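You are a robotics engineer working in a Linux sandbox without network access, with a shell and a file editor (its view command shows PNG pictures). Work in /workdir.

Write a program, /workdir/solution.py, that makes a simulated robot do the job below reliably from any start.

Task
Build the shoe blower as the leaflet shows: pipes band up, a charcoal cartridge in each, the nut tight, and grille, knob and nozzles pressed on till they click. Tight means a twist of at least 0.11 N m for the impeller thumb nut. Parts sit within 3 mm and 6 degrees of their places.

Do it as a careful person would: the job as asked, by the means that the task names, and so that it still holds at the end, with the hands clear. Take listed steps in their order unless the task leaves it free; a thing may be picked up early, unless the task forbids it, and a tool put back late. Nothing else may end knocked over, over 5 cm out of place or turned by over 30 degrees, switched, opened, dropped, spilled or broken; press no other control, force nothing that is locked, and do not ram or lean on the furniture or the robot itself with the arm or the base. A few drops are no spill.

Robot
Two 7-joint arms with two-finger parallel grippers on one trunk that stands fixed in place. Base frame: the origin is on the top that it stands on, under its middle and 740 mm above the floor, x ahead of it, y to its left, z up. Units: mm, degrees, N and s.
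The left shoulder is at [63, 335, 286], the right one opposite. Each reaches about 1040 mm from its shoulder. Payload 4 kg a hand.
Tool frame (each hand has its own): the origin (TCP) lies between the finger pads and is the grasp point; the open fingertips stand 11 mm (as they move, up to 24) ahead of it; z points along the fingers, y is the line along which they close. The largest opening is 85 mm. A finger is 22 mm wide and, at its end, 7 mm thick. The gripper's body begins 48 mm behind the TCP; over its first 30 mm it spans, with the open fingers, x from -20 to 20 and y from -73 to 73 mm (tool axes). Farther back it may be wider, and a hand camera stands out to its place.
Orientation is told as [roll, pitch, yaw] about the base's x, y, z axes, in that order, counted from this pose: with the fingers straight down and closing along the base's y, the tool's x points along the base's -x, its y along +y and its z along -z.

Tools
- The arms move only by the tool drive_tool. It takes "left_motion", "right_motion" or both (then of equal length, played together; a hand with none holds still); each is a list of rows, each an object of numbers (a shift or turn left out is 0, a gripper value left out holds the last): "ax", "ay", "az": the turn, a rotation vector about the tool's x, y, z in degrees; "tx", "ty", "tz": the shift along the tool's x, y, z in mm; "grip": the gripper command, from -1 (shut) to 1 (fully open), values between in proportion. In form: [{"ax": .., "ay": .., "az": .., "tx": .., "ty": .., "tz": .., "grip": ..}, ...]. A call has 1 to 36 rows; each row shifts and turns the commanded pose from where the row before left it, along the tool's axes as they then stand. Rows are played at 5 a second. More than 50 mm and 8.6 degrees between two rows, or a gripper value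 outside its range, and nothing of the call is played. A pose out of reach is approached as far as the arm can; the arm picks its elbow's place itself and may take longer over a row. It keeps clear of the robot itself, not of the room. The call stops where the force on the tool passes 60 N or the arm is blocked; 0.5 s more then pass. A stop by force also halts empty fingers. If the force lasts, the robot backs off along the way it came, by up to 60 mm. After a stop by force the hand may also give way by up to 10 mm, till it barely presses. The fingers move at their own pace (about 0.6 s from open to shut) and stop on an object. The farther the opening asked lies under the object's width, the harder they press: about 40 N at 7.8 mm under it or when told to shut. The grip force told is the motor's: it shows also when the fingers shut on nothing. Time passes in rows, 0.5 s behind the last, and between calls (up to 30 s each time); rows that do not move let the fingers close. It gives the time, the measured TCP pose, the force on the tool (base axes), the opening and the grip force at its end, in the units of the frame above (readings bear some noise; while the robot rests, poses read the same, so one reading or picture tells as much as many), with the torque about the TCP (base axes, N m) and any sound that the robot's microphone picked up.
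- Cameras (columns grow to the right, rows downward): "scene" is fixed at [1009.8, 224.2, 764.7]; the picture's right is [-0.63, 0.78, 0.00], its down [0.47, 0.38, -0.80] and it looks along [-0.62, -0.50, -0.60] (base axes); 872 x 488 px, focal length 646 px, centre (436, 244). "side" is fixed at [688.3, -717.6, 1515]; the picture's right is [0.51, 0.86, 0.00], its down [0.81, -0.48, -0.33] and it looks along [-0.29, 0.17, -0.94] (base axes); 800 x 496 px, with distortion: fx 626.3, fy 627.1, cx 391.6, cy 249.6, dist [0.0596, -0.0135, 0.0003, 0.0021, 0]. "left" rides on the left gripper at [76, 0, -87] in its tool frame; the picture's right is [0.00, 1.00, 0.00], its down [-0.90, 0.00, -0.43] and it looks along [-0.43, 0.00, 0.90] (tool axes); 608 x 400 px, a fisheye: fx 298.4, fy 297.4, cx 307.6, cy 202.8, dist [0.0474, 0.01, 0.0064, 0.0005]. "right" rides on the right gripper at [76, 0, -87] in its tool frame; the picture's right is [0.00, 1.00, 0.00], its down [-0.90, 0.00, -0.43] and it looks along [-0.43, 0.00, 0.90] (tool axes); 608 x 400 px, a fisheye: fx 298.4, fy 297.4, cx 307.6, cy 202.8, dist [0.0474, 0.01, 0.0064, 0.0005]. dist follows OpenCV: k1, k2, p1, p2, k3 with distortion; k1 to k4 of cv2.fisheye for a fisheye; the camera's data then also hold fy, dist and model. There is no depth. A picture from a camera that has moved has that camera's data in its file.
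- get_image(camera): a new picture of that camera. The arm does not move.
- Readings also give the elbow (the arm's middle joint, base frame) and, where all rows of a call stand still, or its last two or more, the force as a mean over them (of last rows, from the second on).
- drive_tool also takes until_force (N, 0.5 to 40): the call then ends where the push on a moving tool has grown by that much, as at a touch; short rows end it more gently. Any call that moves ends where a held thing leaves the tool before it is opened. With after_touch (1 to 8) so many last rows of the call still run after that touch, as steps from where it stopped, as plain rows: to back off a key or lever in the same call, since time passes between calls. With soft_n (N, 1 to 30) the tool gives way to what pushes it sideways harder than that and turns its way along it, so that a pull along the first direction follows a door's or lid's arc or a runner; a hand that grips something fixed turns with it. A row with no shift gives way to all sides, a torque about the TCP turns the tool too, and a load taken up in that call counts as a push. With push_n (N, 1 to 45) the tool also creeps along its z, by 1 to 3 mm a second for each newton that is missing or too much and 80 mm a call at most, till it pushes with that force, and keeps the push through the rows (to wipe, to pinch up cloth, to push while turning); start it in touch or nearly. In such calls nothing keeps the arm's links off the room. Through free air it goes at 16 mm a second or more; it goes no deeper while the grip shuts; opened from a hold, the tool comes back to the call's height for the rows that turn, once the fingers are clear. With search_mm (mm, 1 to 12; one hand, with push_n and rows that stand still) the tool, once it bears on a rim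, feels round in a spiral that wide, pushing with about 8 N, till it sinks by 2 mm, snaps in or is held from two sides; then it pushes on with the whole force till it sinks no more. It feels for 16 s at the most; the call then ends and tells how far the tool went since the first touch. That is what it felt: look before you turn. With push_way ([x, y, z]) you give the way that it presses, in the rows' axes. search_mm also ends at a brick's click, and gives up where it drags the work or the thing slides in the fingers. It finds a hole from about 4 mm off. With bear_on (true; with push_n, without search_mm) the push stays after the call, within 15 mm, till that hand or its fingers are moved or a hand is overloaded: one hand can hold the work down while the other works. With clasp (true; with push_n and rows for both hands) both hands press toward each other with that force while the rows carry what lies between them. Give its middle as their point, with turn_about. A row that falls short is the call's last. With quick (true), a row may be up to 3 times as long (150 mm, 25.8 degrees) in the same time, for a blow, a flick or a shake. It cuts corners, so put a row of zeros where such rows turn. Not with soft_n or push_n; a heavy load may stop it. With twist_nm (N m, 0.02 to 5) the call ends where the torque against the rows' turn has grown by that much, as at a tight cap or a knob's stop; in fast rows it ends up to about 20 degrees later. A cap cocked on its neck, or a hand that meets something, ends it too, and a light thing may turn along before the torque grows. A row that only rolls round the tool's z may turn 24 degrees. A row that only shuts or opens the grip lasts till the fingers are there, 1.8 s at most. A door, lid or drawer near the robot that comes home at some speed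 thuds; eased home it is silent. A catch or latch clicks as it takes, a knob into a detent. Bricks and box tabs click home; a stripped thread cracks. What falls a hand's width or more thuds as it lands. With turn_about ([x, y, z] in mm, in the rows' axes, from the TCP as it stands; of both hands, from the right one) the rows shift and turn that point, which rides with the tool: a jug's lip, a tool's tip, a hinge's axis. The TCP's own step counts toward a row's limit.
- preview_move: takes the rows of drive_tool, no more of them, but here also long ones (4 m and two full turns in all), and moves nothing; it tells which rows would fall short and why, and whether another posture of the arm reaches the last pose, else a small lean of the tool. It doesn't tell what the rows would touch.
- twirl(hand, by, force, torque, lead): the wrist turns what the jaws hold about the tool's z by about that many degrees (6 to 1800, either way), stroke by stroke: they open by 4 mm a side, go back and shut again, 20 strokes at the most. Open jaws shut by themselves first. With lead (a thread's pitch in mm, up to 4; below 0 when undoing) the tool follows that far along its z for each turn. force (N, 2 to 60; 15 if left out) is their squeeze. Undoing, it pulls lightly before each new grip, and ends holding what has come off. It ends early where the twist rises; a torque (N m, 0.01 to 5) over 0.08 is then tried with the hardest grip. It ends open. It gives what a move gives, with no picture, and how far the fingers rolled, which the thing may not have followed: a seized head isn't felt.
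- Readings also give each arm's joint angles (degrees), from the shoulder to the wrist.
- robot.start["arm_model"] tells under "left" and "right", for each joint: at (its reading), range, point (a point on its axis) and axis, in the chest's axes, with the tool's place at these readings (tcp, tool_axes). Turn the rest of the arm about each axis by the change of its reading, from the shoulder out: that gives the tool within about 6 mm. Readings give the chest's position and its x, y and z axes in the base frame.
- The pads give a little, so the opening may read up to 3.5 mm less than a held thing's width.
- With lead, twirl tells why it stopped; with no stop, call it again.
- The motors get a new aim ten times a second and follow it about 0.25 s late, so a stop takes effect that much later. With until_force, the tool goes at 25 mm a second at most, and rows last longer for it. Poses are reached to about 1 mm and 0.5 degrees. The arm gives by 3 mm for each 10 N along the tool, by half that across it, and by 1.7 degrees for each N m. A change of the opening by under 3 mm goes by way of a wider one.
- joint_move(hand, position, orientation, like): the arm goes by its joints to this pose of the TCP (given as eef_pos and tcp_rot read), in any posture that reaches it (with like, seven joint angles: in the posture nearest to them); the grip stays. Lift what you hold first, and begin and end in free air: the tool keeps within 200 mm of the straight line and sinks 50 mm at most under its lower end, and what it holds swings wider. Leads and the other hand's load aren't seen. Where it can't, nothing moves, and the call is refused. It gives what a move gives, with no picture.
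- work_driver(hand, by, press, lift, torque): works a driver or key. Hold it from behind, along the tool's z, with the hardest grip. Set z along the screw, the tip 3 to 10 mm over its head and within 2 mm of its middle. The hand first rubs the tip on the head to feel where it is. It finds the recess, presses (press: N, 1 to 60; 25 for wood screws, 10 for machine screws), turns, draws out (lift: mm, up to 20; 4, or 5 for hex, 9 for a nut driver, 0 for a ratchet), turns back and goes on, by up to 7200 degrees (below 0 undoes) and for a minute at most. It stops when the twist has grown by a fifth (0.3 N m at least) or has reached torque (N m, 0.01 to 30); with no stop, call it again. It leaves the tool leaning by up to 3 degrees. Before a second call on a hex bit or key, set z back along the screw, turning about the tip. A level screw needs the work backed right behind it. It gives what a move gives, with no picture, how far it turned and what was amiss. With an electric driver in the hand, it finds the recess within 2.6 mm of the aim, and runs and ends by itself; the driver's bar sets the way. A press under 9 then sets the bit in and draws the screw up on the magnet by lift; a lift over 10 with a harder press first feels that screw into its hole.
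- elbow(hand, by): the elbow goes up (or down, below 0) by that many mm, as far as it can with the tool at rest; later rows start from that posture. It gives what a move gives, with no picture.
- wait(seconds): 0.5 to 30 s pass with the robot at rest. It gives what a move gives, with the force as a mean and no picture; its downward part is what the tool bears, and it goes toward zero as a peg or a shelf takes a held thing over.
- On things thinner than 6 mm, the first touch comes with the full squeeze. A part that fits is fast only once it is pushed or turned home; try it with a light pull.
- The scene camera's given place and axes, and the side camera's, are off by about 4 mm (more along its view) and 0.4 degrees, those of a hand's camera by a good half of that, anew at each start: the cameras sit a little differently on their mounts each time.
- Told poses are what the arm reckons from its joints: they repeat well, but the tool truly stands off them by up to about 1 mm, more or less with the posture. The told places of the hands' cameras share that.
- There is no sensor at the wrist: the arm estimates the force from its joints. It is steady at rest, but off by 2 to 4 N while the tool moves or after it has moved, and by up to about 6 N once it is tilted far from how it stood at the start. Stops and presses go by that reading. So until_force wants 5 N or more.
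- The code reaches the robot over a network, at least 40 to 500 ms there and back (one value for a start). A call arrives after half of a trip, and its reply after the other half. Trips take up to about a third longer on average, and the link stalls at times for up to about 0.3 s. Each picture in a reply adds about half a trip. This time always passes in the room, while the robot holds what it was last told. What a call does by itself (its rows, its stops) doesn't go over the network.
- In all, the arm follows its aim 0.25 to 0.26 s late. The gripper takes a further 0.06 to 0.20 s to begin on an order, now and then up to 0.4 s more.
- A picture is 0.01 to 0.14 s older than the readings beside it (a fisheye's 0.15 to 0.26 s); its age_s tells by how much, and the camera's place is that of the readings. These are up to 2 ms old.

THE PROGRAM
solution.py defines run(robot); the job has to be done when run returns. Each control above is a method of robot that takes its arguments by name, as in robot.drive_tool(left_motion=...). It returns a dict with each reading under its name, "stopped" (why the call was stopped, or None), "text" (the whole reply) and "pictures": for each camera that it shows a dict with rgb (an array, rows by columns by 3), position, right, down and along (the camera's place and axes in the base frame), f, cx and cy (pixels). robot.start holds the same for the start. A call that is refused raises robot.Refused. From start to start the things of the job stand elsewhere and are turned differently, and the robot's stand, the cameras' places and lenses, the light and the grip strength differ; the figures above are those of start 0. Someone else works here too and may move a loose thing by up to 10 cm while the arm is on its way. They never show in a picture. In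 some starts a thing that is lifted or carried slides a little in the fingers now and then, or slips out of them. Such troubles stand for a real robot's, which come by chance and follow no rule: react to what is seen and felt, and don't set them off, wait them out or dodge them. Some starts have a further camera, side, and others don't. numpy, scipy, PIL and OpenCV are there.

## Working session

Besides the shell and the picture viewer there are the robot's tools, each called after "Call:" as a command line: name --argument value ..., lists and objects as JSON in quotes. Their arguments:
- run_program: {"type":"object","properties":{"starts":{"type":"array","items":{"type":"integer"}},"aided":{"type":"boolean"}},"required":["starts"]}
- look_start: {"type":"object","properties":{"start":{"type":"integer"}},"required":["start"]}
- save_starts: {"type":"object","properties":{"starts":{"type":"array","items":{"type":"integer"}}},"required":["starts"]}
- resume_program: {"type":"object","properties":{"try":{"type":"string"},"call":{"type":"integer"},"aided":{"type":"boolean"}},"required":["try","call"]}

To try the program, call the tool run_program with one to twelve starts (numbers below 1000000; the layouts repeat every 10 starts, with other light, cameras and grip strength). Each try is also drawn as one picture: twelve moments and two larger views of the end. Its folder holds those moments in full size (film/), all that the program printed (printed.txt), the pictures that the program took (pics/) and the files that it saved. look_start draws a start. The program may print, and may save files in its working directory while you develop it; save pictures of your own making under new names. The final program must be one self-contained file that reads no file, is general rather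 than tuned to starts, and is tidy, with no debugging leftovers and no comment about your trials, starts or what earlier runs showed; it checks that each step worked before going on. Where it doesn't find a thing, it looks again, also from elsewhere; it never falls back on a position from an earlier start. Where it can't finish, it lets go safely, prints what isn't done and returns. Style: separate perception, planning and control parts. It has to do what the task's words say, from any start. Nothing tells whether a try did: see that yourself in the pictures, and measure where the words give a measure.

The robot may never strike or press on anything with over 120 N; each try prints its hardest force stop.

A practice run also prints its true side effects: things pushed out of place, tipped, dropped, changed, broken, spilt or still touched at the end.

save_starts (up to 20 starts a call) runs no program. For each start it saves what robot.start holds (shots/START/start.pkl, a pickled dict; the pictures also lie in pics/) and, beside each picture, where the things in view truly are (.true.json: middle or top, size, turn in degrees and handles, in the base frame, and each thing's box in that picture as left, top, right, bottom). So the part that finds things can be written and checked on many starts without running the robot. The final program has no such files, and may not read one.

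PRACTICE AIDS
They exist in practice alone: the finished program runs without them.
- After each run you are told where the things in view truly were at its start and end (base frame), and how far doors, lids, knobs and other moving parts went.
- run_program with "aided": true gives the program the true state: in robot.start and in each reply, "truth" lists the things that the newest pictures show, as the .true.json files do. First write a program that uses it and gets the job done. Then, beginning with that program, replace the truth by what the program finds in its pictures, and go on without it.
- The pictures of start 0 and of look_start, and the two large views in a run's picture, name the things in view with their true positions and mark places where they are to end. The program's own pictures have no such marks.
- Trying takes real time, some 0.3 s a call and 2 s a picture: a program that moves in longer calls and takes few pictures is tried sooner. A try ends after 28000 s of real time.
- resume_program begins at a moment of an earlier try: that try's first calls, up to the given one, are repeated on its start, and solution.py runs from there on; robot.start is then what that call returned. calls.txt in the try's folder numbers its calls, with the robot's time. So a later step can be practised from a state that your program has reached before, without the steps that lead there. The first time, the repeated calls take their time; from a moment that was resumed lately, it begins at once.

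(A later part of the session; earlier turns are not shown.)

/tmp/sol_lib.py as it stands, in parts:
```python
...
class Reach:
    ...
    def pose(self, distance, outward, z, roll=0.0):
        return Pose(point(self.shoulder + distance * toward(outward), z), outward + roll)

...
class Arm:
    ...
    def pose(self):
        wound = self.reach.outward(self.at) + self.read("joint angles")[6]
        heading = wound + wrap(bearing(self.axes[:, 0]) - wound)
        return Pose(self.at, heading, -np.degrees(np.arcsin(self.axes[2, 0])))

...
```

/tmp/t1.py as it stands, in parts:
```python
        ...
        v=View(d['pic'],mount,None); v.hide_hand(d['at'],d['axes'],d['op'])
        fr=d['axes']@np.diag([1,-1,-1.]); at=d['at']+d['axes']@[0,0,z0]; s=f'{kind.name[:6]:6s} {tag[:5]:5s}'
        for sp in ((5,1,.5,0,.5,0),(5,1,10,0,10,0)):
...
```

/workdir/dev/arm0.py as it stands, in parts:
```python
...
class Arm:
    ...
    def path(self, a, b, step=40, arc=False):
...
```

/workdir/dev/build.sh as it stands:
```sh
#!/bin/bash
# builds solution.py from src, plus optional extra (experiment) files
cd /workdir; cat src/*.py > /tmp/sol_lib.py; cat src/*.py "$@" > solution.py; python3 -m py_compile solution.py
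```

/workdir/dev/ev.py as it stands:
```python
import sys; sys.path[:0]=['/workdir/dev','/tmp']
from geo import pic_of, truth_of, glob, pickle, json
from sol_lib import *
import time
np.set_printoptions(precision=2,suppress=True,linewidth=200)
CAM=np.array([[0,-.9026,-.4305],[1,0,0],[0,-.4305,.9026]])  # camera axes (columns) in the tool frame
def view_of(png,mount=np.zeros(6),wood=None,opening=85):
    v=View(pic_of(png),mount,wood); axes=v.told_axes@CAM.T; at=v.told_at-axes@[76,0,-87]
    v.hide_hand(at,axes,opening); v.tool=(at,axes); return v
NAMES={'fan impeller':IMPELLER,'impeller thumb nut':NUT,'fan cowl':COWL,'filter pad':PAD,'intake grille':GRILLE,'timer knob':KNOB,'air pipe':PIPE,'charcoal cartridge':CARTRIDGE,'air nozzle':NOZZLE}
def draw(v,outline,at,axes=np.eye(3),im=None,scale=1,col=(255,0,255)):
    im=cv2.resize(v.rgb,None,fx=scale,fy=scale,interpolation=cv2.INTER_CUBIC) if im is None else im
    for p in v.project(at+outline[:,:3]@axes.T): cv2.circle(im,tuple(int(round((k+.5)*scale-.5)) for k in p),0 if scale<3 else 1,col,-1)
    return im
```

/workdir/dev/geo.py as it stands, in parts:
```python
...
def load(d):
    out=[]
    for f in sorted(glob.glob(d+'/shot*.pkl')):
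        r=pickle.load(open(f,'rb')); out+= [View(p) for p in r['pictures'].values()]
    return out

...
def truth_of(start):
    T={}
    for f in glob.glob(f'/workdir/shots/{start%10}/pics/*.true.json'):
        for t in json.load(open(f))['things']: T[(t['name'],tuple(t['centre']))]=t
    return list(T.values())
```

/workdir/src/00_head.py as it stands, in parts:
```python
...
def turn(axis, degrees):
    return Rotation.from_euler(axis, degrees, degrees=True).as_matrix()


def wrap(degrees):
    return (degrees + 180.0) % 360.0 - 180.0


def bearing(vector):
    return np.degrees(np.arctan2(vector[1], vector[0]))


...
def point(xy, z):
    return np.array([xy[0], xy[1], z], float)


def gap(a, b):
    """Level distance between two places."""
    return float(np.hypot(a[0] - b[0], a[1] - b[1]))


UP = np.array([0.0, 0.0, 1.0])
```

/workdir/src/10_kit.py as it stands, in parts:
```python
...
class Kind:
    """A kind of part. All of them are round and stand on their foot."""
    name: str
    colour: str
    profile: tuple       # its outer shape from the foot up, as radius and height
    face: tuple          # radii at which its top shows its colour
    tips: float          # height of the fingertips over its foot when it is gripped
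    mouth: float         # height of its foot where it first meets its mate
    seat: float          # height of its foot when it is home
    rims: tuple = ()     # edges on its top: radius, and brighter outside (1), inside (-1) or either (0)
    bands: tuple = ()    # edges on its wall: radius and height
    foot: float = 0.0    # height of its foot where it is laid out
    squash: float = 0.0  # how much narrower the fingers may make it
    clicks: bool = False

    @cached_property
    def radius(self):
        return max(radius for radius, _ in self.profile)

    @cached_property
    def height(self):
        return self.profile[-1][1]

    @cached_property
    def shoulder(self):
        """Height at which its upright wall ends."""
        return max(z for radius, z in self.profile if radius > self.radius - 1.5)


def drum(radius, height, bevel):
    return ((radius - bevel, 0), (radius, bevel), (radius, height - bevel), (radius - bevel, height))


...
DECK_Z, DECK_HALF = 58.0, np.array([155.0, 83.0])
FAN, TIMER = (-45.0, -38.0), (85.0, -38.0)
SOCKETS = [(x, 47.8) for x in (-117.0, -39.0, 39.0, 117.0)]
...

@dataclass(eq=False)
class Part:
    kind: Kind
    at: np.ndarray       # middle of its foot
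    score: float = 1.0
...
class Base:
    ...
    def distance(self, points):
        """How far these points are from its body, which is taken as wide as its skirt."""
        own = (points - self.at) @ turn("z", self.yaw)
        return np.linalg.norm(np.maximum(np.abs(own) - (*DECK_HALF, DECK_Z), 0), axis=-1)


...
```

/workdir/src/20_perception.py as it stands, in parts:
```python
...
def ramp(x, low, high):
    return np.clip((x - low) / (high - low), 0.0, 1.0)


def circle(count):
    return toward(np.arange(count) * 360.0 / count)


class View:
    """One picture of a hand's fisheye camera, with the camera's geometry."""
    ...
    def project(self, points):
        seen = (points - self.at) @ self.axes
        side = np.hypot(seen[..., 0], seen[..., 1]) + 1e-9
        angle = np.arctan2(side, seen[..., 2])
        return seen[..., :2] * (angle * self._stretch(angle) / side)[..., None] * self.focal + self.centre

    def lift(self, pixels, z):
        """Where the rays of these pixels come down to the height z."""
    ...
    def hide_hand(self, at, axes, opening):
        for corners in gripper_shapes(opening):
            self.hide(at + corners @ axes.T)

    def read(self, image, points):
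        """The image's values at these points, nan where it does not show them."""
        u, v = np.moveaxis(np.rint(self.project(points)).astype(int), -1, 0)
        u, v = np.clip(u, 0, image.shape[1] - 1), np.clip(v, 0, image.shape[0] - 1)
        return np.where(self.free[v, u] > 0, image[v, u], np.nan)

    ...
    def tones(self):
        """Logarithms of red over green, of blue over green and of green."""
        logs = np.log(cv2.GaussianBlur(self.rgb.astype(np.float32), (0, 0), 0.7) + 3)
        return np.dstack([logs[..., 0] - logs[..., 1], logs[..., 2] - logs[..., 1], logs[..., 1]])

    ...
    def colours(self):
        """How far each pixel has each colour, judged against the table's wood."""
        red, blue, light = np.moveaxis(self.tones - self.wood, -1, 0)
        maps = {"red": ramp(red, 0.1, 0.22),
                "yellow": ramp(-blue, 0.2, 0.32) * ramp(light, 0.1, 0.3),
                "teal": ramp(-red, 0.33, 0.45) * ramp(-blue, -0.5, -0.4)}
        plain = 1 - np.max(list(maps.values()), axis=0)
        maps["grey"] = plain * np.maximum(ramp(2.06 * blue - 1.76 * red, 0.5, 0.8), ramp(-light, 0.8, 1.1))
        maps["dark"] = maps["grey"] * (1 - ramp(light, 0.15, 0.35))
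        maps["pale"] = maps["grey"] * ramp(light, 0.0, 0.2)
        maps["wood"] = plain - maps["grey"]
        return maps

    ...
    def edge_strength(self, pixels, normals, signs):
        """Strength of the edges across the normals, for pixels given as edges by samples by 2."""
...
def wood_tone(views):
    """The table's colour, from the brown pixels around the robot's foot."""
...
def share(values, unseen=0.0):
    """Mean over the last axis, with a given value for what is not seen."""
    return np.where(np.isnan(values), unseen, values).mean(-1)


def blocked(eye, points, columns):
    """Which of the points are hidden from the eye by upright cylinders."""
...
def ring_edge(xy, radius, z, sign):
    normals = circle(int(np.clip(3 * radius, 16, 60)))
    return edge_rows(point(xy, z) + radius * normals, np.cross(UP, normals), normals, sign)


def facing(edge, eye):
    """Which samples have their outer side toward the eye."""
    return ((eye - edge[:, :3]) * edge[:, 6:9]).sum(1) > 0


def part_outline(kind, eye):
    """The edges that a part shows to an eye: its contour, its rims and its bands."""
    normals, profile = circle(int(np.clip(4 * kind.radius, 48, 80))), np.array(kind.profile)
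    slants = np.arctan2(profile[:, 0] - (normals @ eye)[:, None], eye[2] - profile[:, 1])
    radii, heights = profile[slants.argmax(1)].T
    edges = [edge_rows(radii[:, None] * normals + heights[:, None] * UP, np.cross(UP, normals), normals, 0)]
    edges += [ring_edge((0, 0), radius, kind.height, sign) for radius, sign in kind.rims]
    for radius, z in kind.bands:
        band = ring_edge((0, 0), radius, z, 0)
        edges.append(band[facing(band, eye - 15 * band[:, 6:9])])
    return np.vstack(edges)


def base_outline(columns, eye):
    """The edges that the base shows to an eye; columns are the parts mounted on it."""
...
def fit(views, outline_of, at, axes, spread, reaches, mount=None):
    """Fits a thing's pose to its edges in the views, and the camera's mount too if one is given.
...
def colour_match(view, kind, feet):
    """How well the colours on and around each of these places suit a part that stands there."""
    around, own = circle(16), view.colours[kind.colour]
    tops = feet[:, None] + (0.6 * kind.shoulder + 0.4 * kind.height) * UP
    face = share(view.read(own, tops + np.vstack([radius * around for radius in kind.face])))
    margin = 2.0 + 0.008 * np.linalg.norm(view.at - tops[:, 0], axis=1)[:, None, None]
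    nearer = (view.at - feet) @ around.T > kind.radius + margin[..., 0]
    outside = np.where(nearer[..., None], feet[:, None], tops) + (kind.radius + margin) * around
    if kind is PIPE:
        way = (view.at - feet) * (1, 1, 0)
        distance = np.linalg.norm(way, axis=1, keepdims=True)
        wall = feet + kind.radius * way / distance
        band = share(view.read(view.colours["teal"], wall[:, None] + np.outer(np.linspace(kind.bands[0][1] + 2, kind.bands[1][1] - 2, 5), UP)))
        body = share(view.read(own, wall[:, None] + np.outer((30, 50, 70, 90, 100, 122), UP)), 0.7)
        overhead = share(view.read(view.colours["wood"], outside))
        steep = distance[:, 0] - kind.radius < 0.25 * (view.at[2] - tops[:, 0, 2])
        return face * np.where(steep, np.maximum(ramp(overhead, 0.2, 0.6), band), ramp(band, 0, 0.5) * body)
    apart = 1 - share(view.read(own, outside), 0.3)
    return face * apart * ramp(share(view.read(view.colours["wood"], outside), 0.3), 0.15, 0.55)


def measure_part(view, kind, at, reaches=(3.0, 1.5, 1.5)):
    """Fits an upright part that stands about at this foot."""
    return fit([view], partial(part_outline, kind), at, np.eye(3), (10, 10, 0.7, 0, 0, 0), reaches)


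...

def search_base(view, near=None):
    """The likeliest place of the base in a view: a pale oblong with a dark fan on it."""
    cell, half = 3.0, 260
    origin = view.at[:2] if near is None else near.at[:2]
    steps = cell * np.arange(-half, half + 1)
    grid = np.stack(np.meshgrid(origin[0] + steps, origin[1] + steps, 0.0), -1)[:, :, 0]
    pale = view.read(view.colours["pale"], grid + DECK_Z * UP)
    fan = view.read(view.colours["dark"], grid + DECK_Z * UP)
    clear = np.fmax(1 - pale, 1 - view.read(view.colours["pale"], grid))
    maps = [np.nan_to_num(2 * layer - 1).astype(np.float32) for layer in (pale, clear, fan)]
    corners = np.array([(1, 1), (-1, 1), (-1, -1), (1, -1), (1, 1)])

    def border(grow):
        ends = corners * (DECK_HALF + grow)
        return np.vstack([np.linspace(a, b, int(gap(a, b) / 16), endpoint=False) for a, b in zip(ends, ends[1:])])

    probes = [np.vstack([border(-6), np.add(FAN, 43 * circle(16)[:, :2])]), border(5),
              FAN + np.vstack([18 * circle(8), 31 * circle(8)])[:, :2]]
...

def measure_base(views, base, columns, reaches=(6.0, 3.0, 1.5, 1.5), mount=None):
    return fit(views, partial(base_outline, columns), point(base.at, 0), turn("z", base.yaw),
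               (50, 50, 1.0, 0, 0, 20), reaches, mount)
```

```bash
cd /workdir && python3 - <<'EOF'
s=open('src/10_kit.py').read()
a=s.index('def drum'); b=s.index('KINDS =')
s=s[:a]+'''def drum(radius, height, lower_bevel, upper_bevel):
    return ((radius - lower_bevel, 0), (radius, lower_bevel),
            (radius, height - upper_bevel), (radius - upper_bevel, height))


def dome(radius, bottom, top):
    return tuple((radius * np.cos(angle), bottom + (top - bottom) * np.sin(angle))
                 for angle in np.linspace(0, np.pi / 2, 16))


IMPELLER = Kind("impeller", "red", drum(22.8, 18, 0.1, 0.1), face=(5, 14, 21), tips=3.5, mouth=90, seat=61,
                rims=((19.3, 0), (6.85, 0), (3.25, 1)))
NUT = Kind("nut", "pale", drum(10.9, 12, 0.3, 0.55), face=(6, 8), tips=2.3, mouth=90, seat=85, rims=((3.05, 1),))
COWL = Kind("cowl", "dark", drum(28.9, 46, 0.7, 0.3), face=(22, 26.5), tips=25, mouth=91, seat=58, rims=((25, 1),))
PAD = Kind("filter pad", "yellow", drum(24.45, 14, 0.45, 0.9), face=(6, 14, 21), tips=5.8, mouth=104, seat=100,
           squash=13)
GRILLE = Kind("grille", "teal", drum(28.75, 14, 0.1, 0.2), face=(5, 13, 20, 26.5), tips=3, mouth=114, seat=104,
              rims=((25.35, 1), (21.4, -1), (18.15, 1), (14.4, -1), (11.2, 1)), clicks=True)
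KNOB = Kind("knob", "dark", drum(14.9, 18, 0.55, 1.4), face=(4, 9, 12.5), tips=2.5, mouth=74, seat=60, clicks=True)
PIPE = Kind("pipe", "grey", drum(15.95, 130, 1.4, 0.1), face=(14.2,), tips=96, mouth=78, seat=58,
            rims=((12.35, 1),), bands=((16.05, 104.2), (16.05, 112.1)), foot=10)
CARTRIDGE = Kind("cartridge", "dark", drum(11.7, 40, 1.5, 0.8), face=(4, 9), tips=28, mouth=188, seat=162,
                 bands=((11.7, 6.85), (11.7, 33.35), (11.7, 38.6)))
NOZZLE = Kind("nozzle", "teal", ((20.6, 0), *dome(20.15, 27.4, 44.5)), face=(6, 12, 17), tips=6, mouth=202, seat=176,
              clicks=True)
'''+s[b:]
open('src/10_kit.py','w').write(s)
EOF
dev/build.sh; sed -i "s|fr=d\['axes'\]@np.diag(\[1,-1,-1.\]); at=d\['at'\]+d\['axes'\]@\[0,0,z0\]|ax=v.told_axes@CAM.T; tcp=v.told_at-ax@[76.15,-.55,-86.65]; fr=ax@np.diag([1,-1,-1.]); at=tcp+ax@[0,0,z0]|" /tmp/t1.py; python3 /tmp/t1.py | grep -v "up_"
```

```text
impell shut_  [-0.07  0.29 -0.2 ] tilt  -0.1 sup 0.90 seen 0.83  [-0.15  0.29 -0.32] tilt  -0.1 sup 0.89 seen 0.83
impell hover  [ 0.02  0.29 -0.22] tilt  -0.3 sup 0.86 seen 0.84  [ 0.01  0.3  -0.35] tilt  -0.5 sup 0.85 seen 0.84
impell above  [ 0.05  0.31 -0.24] tilt  -0.3 sup 0.84 seen 0.83  [ 0.11  0.32 -0.27] tilt  -0.6 sup 0.80 seen 0.83
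nut    shut_  [0.19 0.34 0.01] tilt   0.0 sup 0.71 seen 0.70  [ 0.06  0.31 -0.03] tilt   1.1 sup 0.71 seen 0.70
nut    hover  [0.41 0.39 0.1 ] tilt   0.0 sup 0.96 seen 0.70  [0.76 0.36 0.65] tilt   0.6 sup 0.96 seen 0.70
nut    above  [0.47 0.34 0.14] tilt   0.0 sup 0.98 seen 0.72  [0.92 0.36 0.81] tilt   0.1 sup 0.93 seen 0.70
filter shut_  [-0.14 -0.04  0.02] tilt   0.0 sup 0.22 seen 0.64  [-0.27  0.05  0.59] tilt  -2.9 sup 0.37 seen 0.61
filter hover  [ 0.65 -0.08 -0.  ] tilt  -0.0 sup 0.38 seen 0.66  [ 0.68 -0.12  0.73] tilt   2.0 sup 0.39 seen 0.64
filter above  [-0.03 -0.25 -0.05] tilt  -0.0 sup 0.25 seen 0.64  [-1.43 -0.18 -1.47] tilt  -0.7 sup 0.40 seen 0.65
grille shut_  [-0.59  0.31 -0.01] tilt   0.1 sup 0.85 seen 0.90  [-0.62  0.31 -0.05] tilt   0.1 sup 0.85 seen 0.90
grille hover  [-0.62  0.3  -0.09] tilt   0.1 sup 0.61 seen 0.90  [-0.69  0.3  -0.17] tilt   0.2 sup 0.62 seen 0.90
grille above  [-0.59  0.3  -0.05] tilt   0.0 sup 0.72 seen 0.90  [-0.77  0.29 -0.25] tilt   0.3 sup 0.71 seen 0.90
pipe   shut_  [-0.79  0.26 -0.16] tilt   0.1 sup 0.71 seen 0.84  [-0.94  0.22 -0.68] tilt   0.0 sup 0.73 seen 0.84
pipe   hover  [-0.65  0.31 -0.39] tilt  -0.0 sup 0.76 seen 0.84  [-0.73  0.35 -0.72] tilt  -0.1 sup 0.80 seen 0.85
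pipe   above  [-0.6   0.28 -0.24] tilt  -0.0 sup 0.73 seen 0.84  [-0.78  0.33 -0.98] tilt  -0.1 sup 0.83 seen 0.85
cartri shut_  [-0.55 -0.11  0.01] tilt  -0.0 sup 0.13 seen 0.79  [-1.16  0.32  1.82] tilt   4.6 sup 0.47 seen 0.78
cartri hover  [-1.52  0.34 -0.16] tilt  -0.1 sup 0.87 seen 0.79  [0.27 0.35 5.34] tilt   5.4 sup 0.64 seen 0.76
cartri above  [-1.51  0.35 -0.12] tilt  -0.1 sup 0.86 seen 0.79  [0.51 0.41 5.58] tilt   5.3 sup 0.62 seen 0.76
nozzle shut_  [ 0.62  0.32 -0.21] tilt   0.1 sup 0.83 seen 0.80  [1.43 0.29 2.23] tilt   1.3 sup 0.79 seen 0.78
nozzle hover  [ 0.72  0.31 -0.19] tilt   0.1 sup 0.85 seen 0.81  [ 0.67  0.31 -0.26] tilt   0.1 sup 0.84 seen 0.80
nozzle above  [ 0.6   0.35 -0.32] tilt   0.1 sup 0.97 seen 0.80  [ 0.48  0.34 -1.11] tilt  -1.7 sup 0.94 seen 0.82
cowl   shut_  [-0.1   0.47 -0.48] tilt   0.1 sup 0.54 seen 0.76  [-0.32  0.38 -0.45] tilt   1.4 sup 0.80 seen 0.76
cowl   hover  [ 0.23  0.33 -0.33] tilt   0.1 sup 0.58 seen 0.76  [-0.16  0.32 -0.38] tilt   1.5 sup 0.79 seen 0.76
cowl   above  [ 0.61  0.27 -0.13] tilt   0.2 sup 0.66 seen 0.76  [-0.27  0.32 -0.49] tilt   1.5 sup 0.82 seen 0.76
knob   shut_  [-1.24  0.35 -0.21] tilt  -0.0 sup 0.95 seen 0.71  [-1.52  0.36 -0.57] tilt   0.5 sup 0.95 seen 0.71
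knob   hover  [-1.3   0.34 -0.11] tilt   0.0 sup 1.00 seen 0.71  [-1.53  0.34 -0.31] tilt   0.9 sup 1.00 seen 0.71
knob   above  [-1.2   0.32 -0.03] tilt   0.0 sup 1.00 seen 0.71  [-1.47  0.33 -0.17] tilt   1.7 sup 1.00 seen 0.69
```

```bash
cd /workdir && python3 - <<'EOF'
s=open('src/10_kit.py').read()
s=s.replace("bands=((16.05, 104.2), (16.05, 112.1))","bands=((104.2, 0), (112.1, 0))").replace("bands=((11.7, 6.85), (11.7, 33.35), (11.7, 38.6))","bands=((6.85, 1), (33.35, -1), (38.6, 1))")
s=s.replace("# edges on its wall: radius and height","# edges on its wall: height, and brighter below (1), above (-1) or either (0)")
open('src/10_kit.py','w').write(s)
s=open('src/20_perception.py').read()
s=s.replace("""    for radius, z in kind.bands:
        band = ring_edge((0, 0), radius, z, 0)""","""    for z, sign in kind.bands:
        band = ring_edge((0, 0), kind.radius, z, sign)""").replace("kind.bands[0][1] + 2, kind.bands[1][1] - 2","kind.bands[0][0] + 2, kind.bands[1][0] - 2")
open('src/20_perception.py','w').write(s)
EOF
dev/build.sh; cat > /tmp/t4.py <<'EOF'
import sys; sys.path.insert(0,'/workdir/dev')
from ev import *
mount=np.array([0.21,3.65,-0.02,-0.37,-0.01,-0.05]); ims=[]
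for f,kind,z0,sc in (('009_start7/v003_shut_cowl',COWL,45.3,1),('009_start7/v005_hover',COWL,45.3,1),('010_start7/v005_hover',PAD,28.1,40.3/48.9)):
    d=pickle.load(open(f'/workdir/runs/{f}.pkl','rb')); v=View(d['pic'],mount,None); v.hide_hand(d['at'],d['axes'],d['op'])
    ax=v.told_axes@CAM.T; tcp=v.told_at-ax@[76.15,-.55,-86.65]; fr=ax@np.diag([1,-1,-1.]); at=tcp+ax@[0,0,z0]
    of=lambda eye: part_outline(kind,eye)*np.r_[1,sc,1,1,sc,1,1,1,1,1]
    r=fit([v],of,at,fr,(5,1,.5,0,.5,0),(4,2,1.5,1.5)); print((r.at-at)@fr,r.support)
    v.rgb=(255*(v.rgb/255.)**.55).astype(np.uint8)
    im=draw(v,of((v.at-r.at)@r.axes),r.at,r.axes,scale=5); c=(v.project(r.at+kind.height*.6*UP)*5).astype(int); ims.append(im[c[1]-400:c[1]+480,c[0]-330:c[0]+330])
cv2.imwrite('/tmp/m.png',np.hstack(ims)[...,::-1])
EOF
python3 /tmp/t4.py
```

```text
[-0.1   0.47 -0.48] 0.5420560747663551
[ 0.23  0.33 -0.33] 0.5849056603773585
[-0.61  0.17 -0.2 ] 0.7
```

View /tmp/m.png

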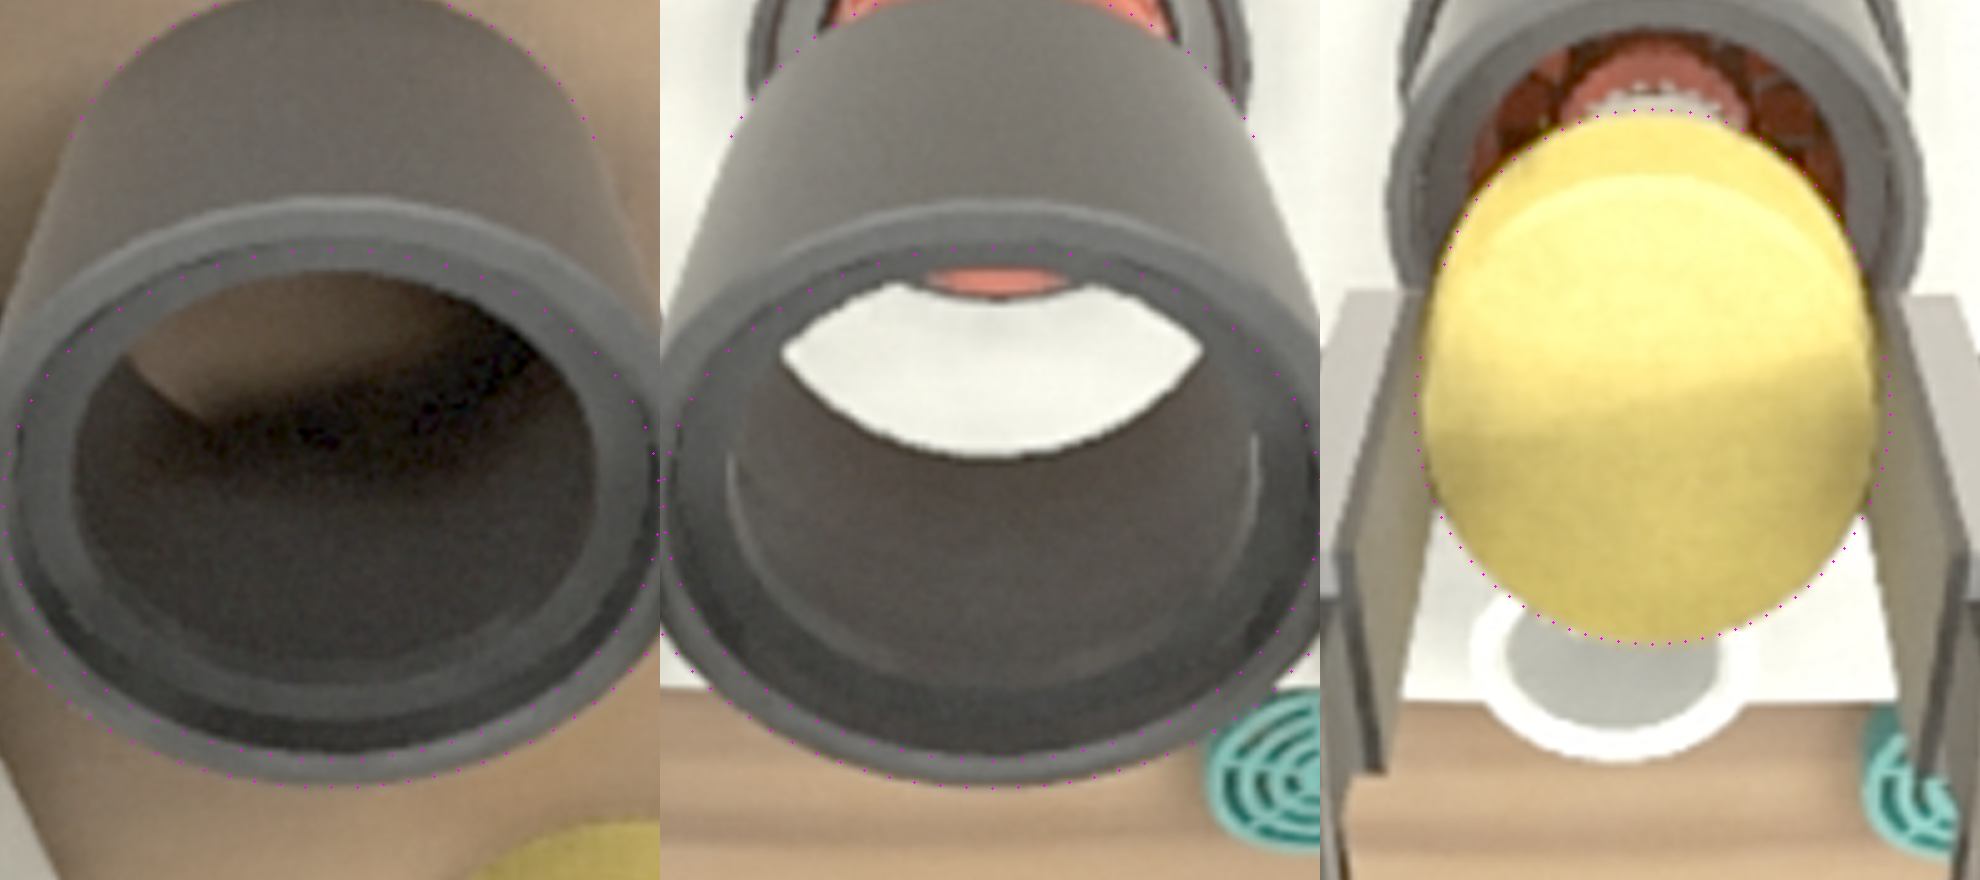

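```bash
cd /workdir && python3 - <<'EOF'
s=open('src/10_kit.py').read()
s=s.replace('''COWL = Kind("cowl", "dark", drum(28.9, 46, 0.7, 0.3), face=(22, 26.5), tips=25, mouth=91, seat=58, rims=((25, 1),))''','''COWL = Kind("cowl", "dark", drum(28.9, 46, 1.2, 0.4), face=(22, 26.5), tips=25, mouth=91, seat=58,
            rims=((25.2, 1),), sunk=7)''')
s=s.replace("           squash=13)","           sunk=4, squash=13)").replace("foot=10)","foot=10, sunk=20)").replace("(38.6, 1)))","(38.6, 1)), sunk=26)")
s=s.replace("    squash: float","    sunk: float = 0.0    # how much of it its mate hides\n    squash: float")
s=s.replace('''

@dataclass(eq=False)
class Part:''','''
# The leaflet's steps: which part goes where on the base.
STEPS = ([(kind, FAN) for kind in (IMPELLER, NUT, COWL, PAD, GRILLE)] + [(KNOB, TIMER)]
         + [(kind, socket) for kind in (PIPE, CARTRIDGE, NOZZLE) for socket in SOCKETS])
NUT_HOME, NUT_PITCH, NUT_TWIST = 79.0, 1.0, 0.22


@dataclass(eq=False)
class Part:''')
open('src/10_kit.py','w').write(s)

s=open('src/20_perception.py').read()
s=s.replace('''"teal": ramp(-red, 0.33, 0.45) * ramp(-blue, -0.5, -0.4)}''','''"teal": ramp(-red, 0.33, 0.45) * ramp(-blue, -0.5, -0.4) * ramp(-self.tones[..., 0], 0.08, 0.16)}''')
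s=s.replace('''def part_outline(kind, eye):
    """The edges that a part shows to an eye: its contour, its rims and its bands."""''','''def part_outline(kind, eye, sunk=0.0, narrowed=1.0):
    """The edges that a part shows to an eye: its contour, its rims and its bands, above the height sunk."""''')
s=s.replace('''        edges.append(band[facing(band, eye - 15 * band[:, 6:9])])
    return np.vstack(edges)
''','''        edges.append(band[facing(band, eye - 15 * band[:, 6:9])])
    edges = np.vstack(edges)
    edges[:, [1, 4]] *= narrowed
    return edges[edges[:, 2] >= sunk]
''')
a=s.index('def measure_part'); b=s.index('def search_base')
s=s[:a]+'''def strongest(view, outline_of, at, axes, shifts, tilts=(0.0,)):
    """Of these shifts along a thing's axes and tilts about its y, the pose with the strongest edges."""
    outline = outline_of((view.at - at) @ axes)
    points = at + outline[:, :3] @ axes.T
    across = view.project(points + outline[:, 6:9] @ axes.T) - view.project(points)
    across /= np.linalg.norm(across, axis=1, keepdims=True) + 1e-12
    waist, poses = outline[:, 2].mean() * UP, []
    shifts = np.array(list(product(*shifts)), float) @ axes.T
    for tilt in tilts:
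        frame = axes @ turn("y", tilt)
        feet = at + (axes - frame) @ waist + shifts
        points = feet + (outline[:, :3] @ frame.T)[:, None]
        strength = view.edge_strength(view.project(points), across, outline[:, 9])
        scores = np.nansum(np.sqrt(np.clip(strength, 0, 25)) * view.read(view.free, points), axis=0)
        poses.append((scores.max(), feet[scores.argmax()], frame))
    return max(poses, key=lambda pose: pose[0])[1:]


def measure_part(view, kind, at, reach, sunk=0.0):
    """Fits an upright part that stands within reach of this foot."""
    outline, steps = partial(part_outline, kind, sunk=sunk), np.linspace(-reach, reach, 15)
    at, axes = strongest(view, outline, at, np.eye(3), (steps, steps, [0]))
    return fit([view], outline, at, axes, (10, 10, 0.3, 0, 0, 0), (2.5, 1.5, 1.5))


def measure_held(view, kind, at, axes, opening, slid=False):
    """Fits a held part, whose y lies along the fingers' closing. One that slid may be lower and tilted too."""
    outline = partial(part_outline, kind, narrowed=opening / (2 * kind.radius) if kind.squash else 1.0)
    if slid:
        shifts, tilts, spread = (np.arange(-12, 12, 0.6), [0], np.arange(-16, 8, 1.5)), range(-24, 25, 2), 5.0
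    else:
        shifts, tilts, spread = (np.arange(-2.4, 2.5, 0.3), np.arange(-1.5, 1.6, 0.3), [0]), [0], 0.3
    at, axes = strongest(view, outline, at, axes, shifts, tilts)
    return fit([view], outline, at, axes, (5, 2, spread, 0, spread, 0), (2.5, 1.5, 1.5))


def find_kind(view, kind):
    """The parts of one kind that a view shows upright, as they are laid out."""
    rows, columns = np.nonzero(view.free[::2, ::2])
    feet = view.lift(2.0 * np.column_stack([columns, rows]), kind.foot + kind.shoulder) - kind.shoulder * UP
    drop = view.at[2] - kind.foot - kind.height
    feet = feet[np.linalg.norm((feet - view.at)[:, :2], axis=1) < 1.3 * drop]
    probes = feet[:, None] + kind.shoulder * UP + kind.face[-1] * circle(6)
    feet = feet[share(view.read(view.colours[kind.colour], probes)) > 0.55]
    scores = colour_match(view, kind, feet)
    parts = []
    for _ in range(12):
        if len(feet) == 0 or scores.max() < 0.45:
            break
        at, score = feet[scores.argmax()], scores.max()
        scores = scores * (np.linalg.norm(feet - at, axis=1) > kind.radius)
        found = measure_part(view, kind, at, 4.5)
        if found.support > 0.35 and found.seen > 0.7:
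            parts.append(Part(kind, point(found.at, kind.foot), score * min(found.support + 0.3, 1)))
    return parts


def find_parts(view, base, columns):
    """The upright parts that a view shows beside the base; each spot goes to the kind that suits it best."""
    kept = []
    for part in sorted((p for kind in KINDS for p in find_kind(view, kind)), key=lambda p: -p.score):
        top = part.at + part.kind.shoulder * UP
        sight = np.linspace(top, view.at, 100)
        covered = blocked(view.at, np.array([top, top + 3 * UP]), columns + [p.column for p in kept]).any()
        if part.score > 0.5 and not covered and base.distance(sight).min() > 0 and base.distance(part.at) > 5:
            kept.append(part)
    return kept


'''+s[b:]
s=s.replace('''    fan = view.read(view.colours["dark"], grid + DECK_Z * UP)
''','')
s=s.replace("for layer in (pale, clear, fan)]","for layer in (pale, clear, 1 - pale)]")
a=s.index('def measure_base')
s=s[:a]+'''def measure_base(views, base, columns, mount=None):
    """Fits the base, on which these columns are mounted; returns it with the fit."""
    found = fit(views, partial(base_outline, columns), point(base.at, 0), turn("z", base.yaw),
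                (50, 50, 0.5, 0, 0, 20), (7.0, 4.0, 2.0, 1.5), mount)
    return Base(point(found.at, 0), bearing(found.axes[:, 0])), found
'''
open('src/20_perception.py','w').write(s)
EOF
dev/build.sh; cat > dev/t_detect.py <<'EOF'
import sys; sys.path.insert(0,'/workdir/dev')
from ev import *
for st in [0,11,2,13,4,15,6,17,8,19]:
    F=sorted(glob.glob(f'/workdir/runs/005_start{st}/pics/*right.png'))[1:]
    V=[view_of(f) for f in F]; w=wood_tone(V[1:4]); T=truth_of(st)
    for v in V: v.wood=w
    tb=[t for t in T if t['name']=='blower base'][0]; t0=time.time(); B=[]
    for v in V[1:6]:
        b,f=measure_base([v],search_base(v),[]); B.append((f.support*f.seen,b)); 
        print(f"  ({gap(b.at,tb['centre']):.0f}mm {wrap(b.yaw-tb['yaw']):.0f}d s{f.support:.2f} v{f.seen:.2f})",end='')
    print(' t',round((time.time()-t0)/5,1)); base=max(B,key=lambda b:b[0])[1]; t0=time.time()
    hits={}; false=[]; noz=[]
    for i,v in enumerate(V):
        for p in find_parts(v,base,[]):
            m=[t for t in T if NAMES.get(t['name']) is p.kind and gap(t['centre'],p.at)<12]
            if m: hits.setdefault((p.kind.name,tuple(m[0]['centre'][:2])),[]).append((i,round(p.score,2)))
            elif p.kind is NOZZLE: noz.append(p.at[:2])
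            else: false.append(f"{i}:{p.kind.name[:4]}({p.at[0]:.0f},{p.at[1]:.0f}){p.score:.2f}")
    cl=[]
    for n in noz:
        for c in cl:
            if gap(c[0],n)<12: c.append(n); break
        else: cl.append([n])
    H=lambda t:hits.get((NAMES[t['name']].name,tuple(t['centre'][:2])),[])
    print(st,'t',round((time.time()-t0)/len(V),1),' '.join(f"{NAMES[t['name']].name[:3]}:{sum(1 for i,_ in H(t) if i<8)}/{len(H(t))}" for t in T if t['name'] in NAMES),'noz',[len(c) for c in cl],'FALSE',*false)
EOF
python3 dev/t_detect.py
```

```text
  (8mm -0d s0.69 v0.64)  (8mm -0d s0.68 v0.91)  (231mm -4d s0.10 v0.90)  (181mm -161d s0.09 v0.49)  (164mm 180d s0.16 v0.60) t 1.1
0 t 0.8 imp:6/11 cow:5/8 fil:4/8 pip:2/3 car:5/8 pip:2/3 car:3/4 pip:2/3 car:3/4 pip:2/3 car:3/3 nut:5/7 gri:3/7 kno:3/7 noz:3/5 noz [4, 6, 3, 2, 1, 1] FALSE 0:cart(146,-657)0.72 2:cart(449,21)0.53 4:knob(193,-87)0.55 8:cart(144,-656)0.74 9:cart(151,-646)0.76 15:knob(129,30)0.52
  (5mm 1d s0.93 v0.38)  (3mm 1d s0.88 v0.98)  (718mm 48d s0.14 v0.59)  (621mm -85d s0.14 v0.42)  (2mm 1d s0.62 v0.41) t 1.1
11 t 0.9 imp:5/5 cow:5/5 fil:4/4 pip:4/4 car:4/4 pip:2/2 car:3/3 pip:2/2 car:5/5 pip:1/1 car:3/3 nut:4/4 gri:4/4 kno:4/4 noz:2/2 noz [2, 5, 3, 3] FALSE 1:knob(158,-229)0.77 2:knob(165,-248)0.53 4:knob(486,-121)0.76 6:cart(188,-552)0.68
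  (5mm -0d s0.90 v0.52)  (3mm -0d s0.70 v0.92)  (712mm 35d s0.09 v0.64)  (625mm -94d s0.12 v0.45)  (78mm 85d s0.39 v0.69) t 1.1
2 t 0.8 imp:7/9 cow:4/7 fil:4/7 pip:2/2 car:5/8 pip:2/3 car:5/8 pip:1/2 car:3/4 pip:2/3 car:3/4 nut:4/8 gri:4/7 kno:3/5 noz:3/5 noz [3, 5, 4, 6, 2] FALSE 0:cart(266,-713)0.72 1:cart(273,-711)0.84 2:cart(281,-692)0.78 2:cart(429,-26)0.64 2:knob(85,-179)0.59 2:cart(497,-13)0.59 2:cart(348,-114)0.52 3:knob(133,-60)0.61 4:cart(355,-93)0.63 4:cart(405,-133)0.56 6:pipe(343,-575)0.75 6:knob(92,-176)0.67 6:knob(92,-176)0.63 6:knob(115,-112)0.61 6:knob(115,-112)0.59 6:cart(331,-132)0.54
  (249mm -163d s0.08 v1.00)  (4mm -0d s0.99 v0.95)  (680mm 18d s0.15 v0.62)  (602mm -104d s0.11 v0.43)  (72mm 81d s0.45 v0.60) t 1.1
13 t 0.6 imp:6/9 cow:4/8 fil:4/8 pip:2/2 car:4/5 pip:2/2 car:3/5 pip:2/2 car:4/6 pip:2/2 car:3/4 nut:4/9 gri:3/7 kno:3/5 noz:5/7 noz [4, 3, 4, 2, 1] FALSE 0:cart(180,-625)0.70 0:pipe(16,-487)0.63 2:cart(370,-74)0.57 4:cart(417,81)0.64 4:cart(378,-57)0.62 4:cart(372,-105)0.58 6:pipe(344,-561)0.75 6:cart(180,-614)0.65 6:knob(360,-57)0.57 6:cart(486,-126)0.55 6:knob(360,-66)0.54 8:cart(178,-623)0.66 9:cart(186,-621)0.69 10:impe(466,-518)0.59
  (4mm -1d s0.94 v0.68)  (3mm -1d s0.97 v0.95)  (674mm 25d s0.12 v0.59)  (174mm -167d s0.08 v0.56)  (161mm 176d s0.10 v0.65) t 0.9
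4 t 0.8 imp:5/5 cow:5/5 fil:3/3 pip:1/1 car:5/5 pip:1/1 car:3/3 pip:2/2 car:3/3 pip:2/2 car:3/3 nut:4/4 gri:3/3 kno:4/4 noz:4/4 noz [3, 2, 3, 3, 1] FALSE 2:cart(450,-52)0.54 2:cart(410,-81)0.53 3:knob(128,-15)0.56 3:knob(116,-80)0.55 4:cart(381,39)0.53 6:cart(439,-230)0.63
  (404mm 162d s0.06 v0.99)  (1mm 1d s0.79 v0.90)  (642mm 40d s0.10 v0.76)  (150mm -179d s0.17 v0.66)  (177mm 178d s0.11 v0.66) t 1.0
15 t 0.8 imp:6/6 cow:4/4 fil:4/4 pip:2/2 car:5/5 pip:1/1 car:3/3 pip:2/2 car:5/5 pip:2/2 car:3/3 nut:5/5 gri:3/4 kno:3/4 noz:4/4 noz [3, 1, 5, 1, 2, 2, 1, 1] FALSE 0:cart(112,-657)0.65 3:knob(131,-45)0.58 6:pipe(11,-694)0.67 8:cart(105,-659)0.68
  (311mm 179d s0.11 v1.00)  (4mm -0d s0.88 v0.93)  (672mm 22d s0.13 v0.56)  (183mm 179d s0.12 v0.74)  (156mm -1d s0.09 v0.70) t 1.2
6 t 1.1 imp:5/5 cow:5/6 fil:3/4 pip:2/2 car:5/5 pip:2/2 car:3/3 pip:2/2 car:3/3 pip:2/2 car:3/3 nut:4/5 gri:4/5 kno:4/5 noz:5/5 noz [4, 3, 3, 3, 1] FALSE 0:cart(226,-657)0.73 1:cart(230,-653)0.74 2:cart(240,-631)0.72 2:cart(412,19)0.52 6:cart(228,-647)0.75
  (438mm -162d s0.25 v1.00)  (4mm 0d s0.98 v1.00)  (3mm 0d s0.86 v1.00)  (5mm 0d s0.88 v0.82)  (667mm 171d s0.08 v0.92) t 1.2
17 t 0.9 imp:5/8 cow:5/8 fil:8/11 pip:2/2 car:3/3 pip:2/2 car:3/3 pip:2/2 car:2/2 pip:1/1 car:2/2 nut:5/8 gri:7/11 kno:7/10 noz:2/2 noz [3, 2, 3, 1, 2, 2, 1] FALSE 0:cart(439,-464)0.72 1:cart(445,-460)0.71 2:cart(452,-439)0.72 3:knob(82,-46)0.67 4:knob(183,-124)0.55 5:cart(460,-453)0.72 7:cart(433,-426)0.66 8:cart(453,-447)0.67 10:cart(449,-436)0.78
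  (317mm -178d s0.04 v1.00)  (2mm 0d s0.89 v0.90)  (650mm -133d s0.15 v0.75)  (155mm 180d s0.23 v0.51)  (8mm -7d s0.58 v0.31) t 1.2
8 t 0.8 imp:6/10 cow:4/8 fil:4/8 pip:2/2 car:5/7 pip:2/2 car:3/4 pip:2/2 car:3/4 pip:2/2 car:2/3 nut:4/8 gri:4/7 kno:3/6 noz:4/6 noz [5, 3, 5, 4, 1] FALSE 0:cart(193,-680)0.68 1:cart(192,-681)0.69 2:cart(449,-10)0.54 3:knob(417,-136)0.90 6:cart(188,-675)0.65 6:cart(405,-156)0.56 9:cart(192,-673)0.67 11:cart(200,-674)0.68
  (3mm -1d s0.88 v0.62)  (3mm -0d s0.73 v0.91)  (689mm 29d s0.15 v0.62)  (150mm 179d s0.12 v0.51)  (13mm 14d s0.85 v0.33) t 1.1
19 t 0.8 imp:7/10 cow:4/6 fil:4/7 pip:2/2 car:5/7 pip:2/2 car:3/5 pip:1/1 car:3/5 pip:2/2 car:3/4 nut:5/8 gri:4/8 kno:3/7 noz:5/6 noz [3, 3, 4, 1, 1, 2, 1, 2, 1] FALSE 1:cart(216,-651)0.70 2:cart(488,-5)0.54 2:knob(110,-190)0.52 3:knob(324,-120)0.79 4:cart(374,18)0.61 6:cart(215,-647)0.68 6:knob(113,-205)0.52 9:cart(221,-656)0.66 10:cart(218,-647)0.71 11:cart(226,-645)0.77
```

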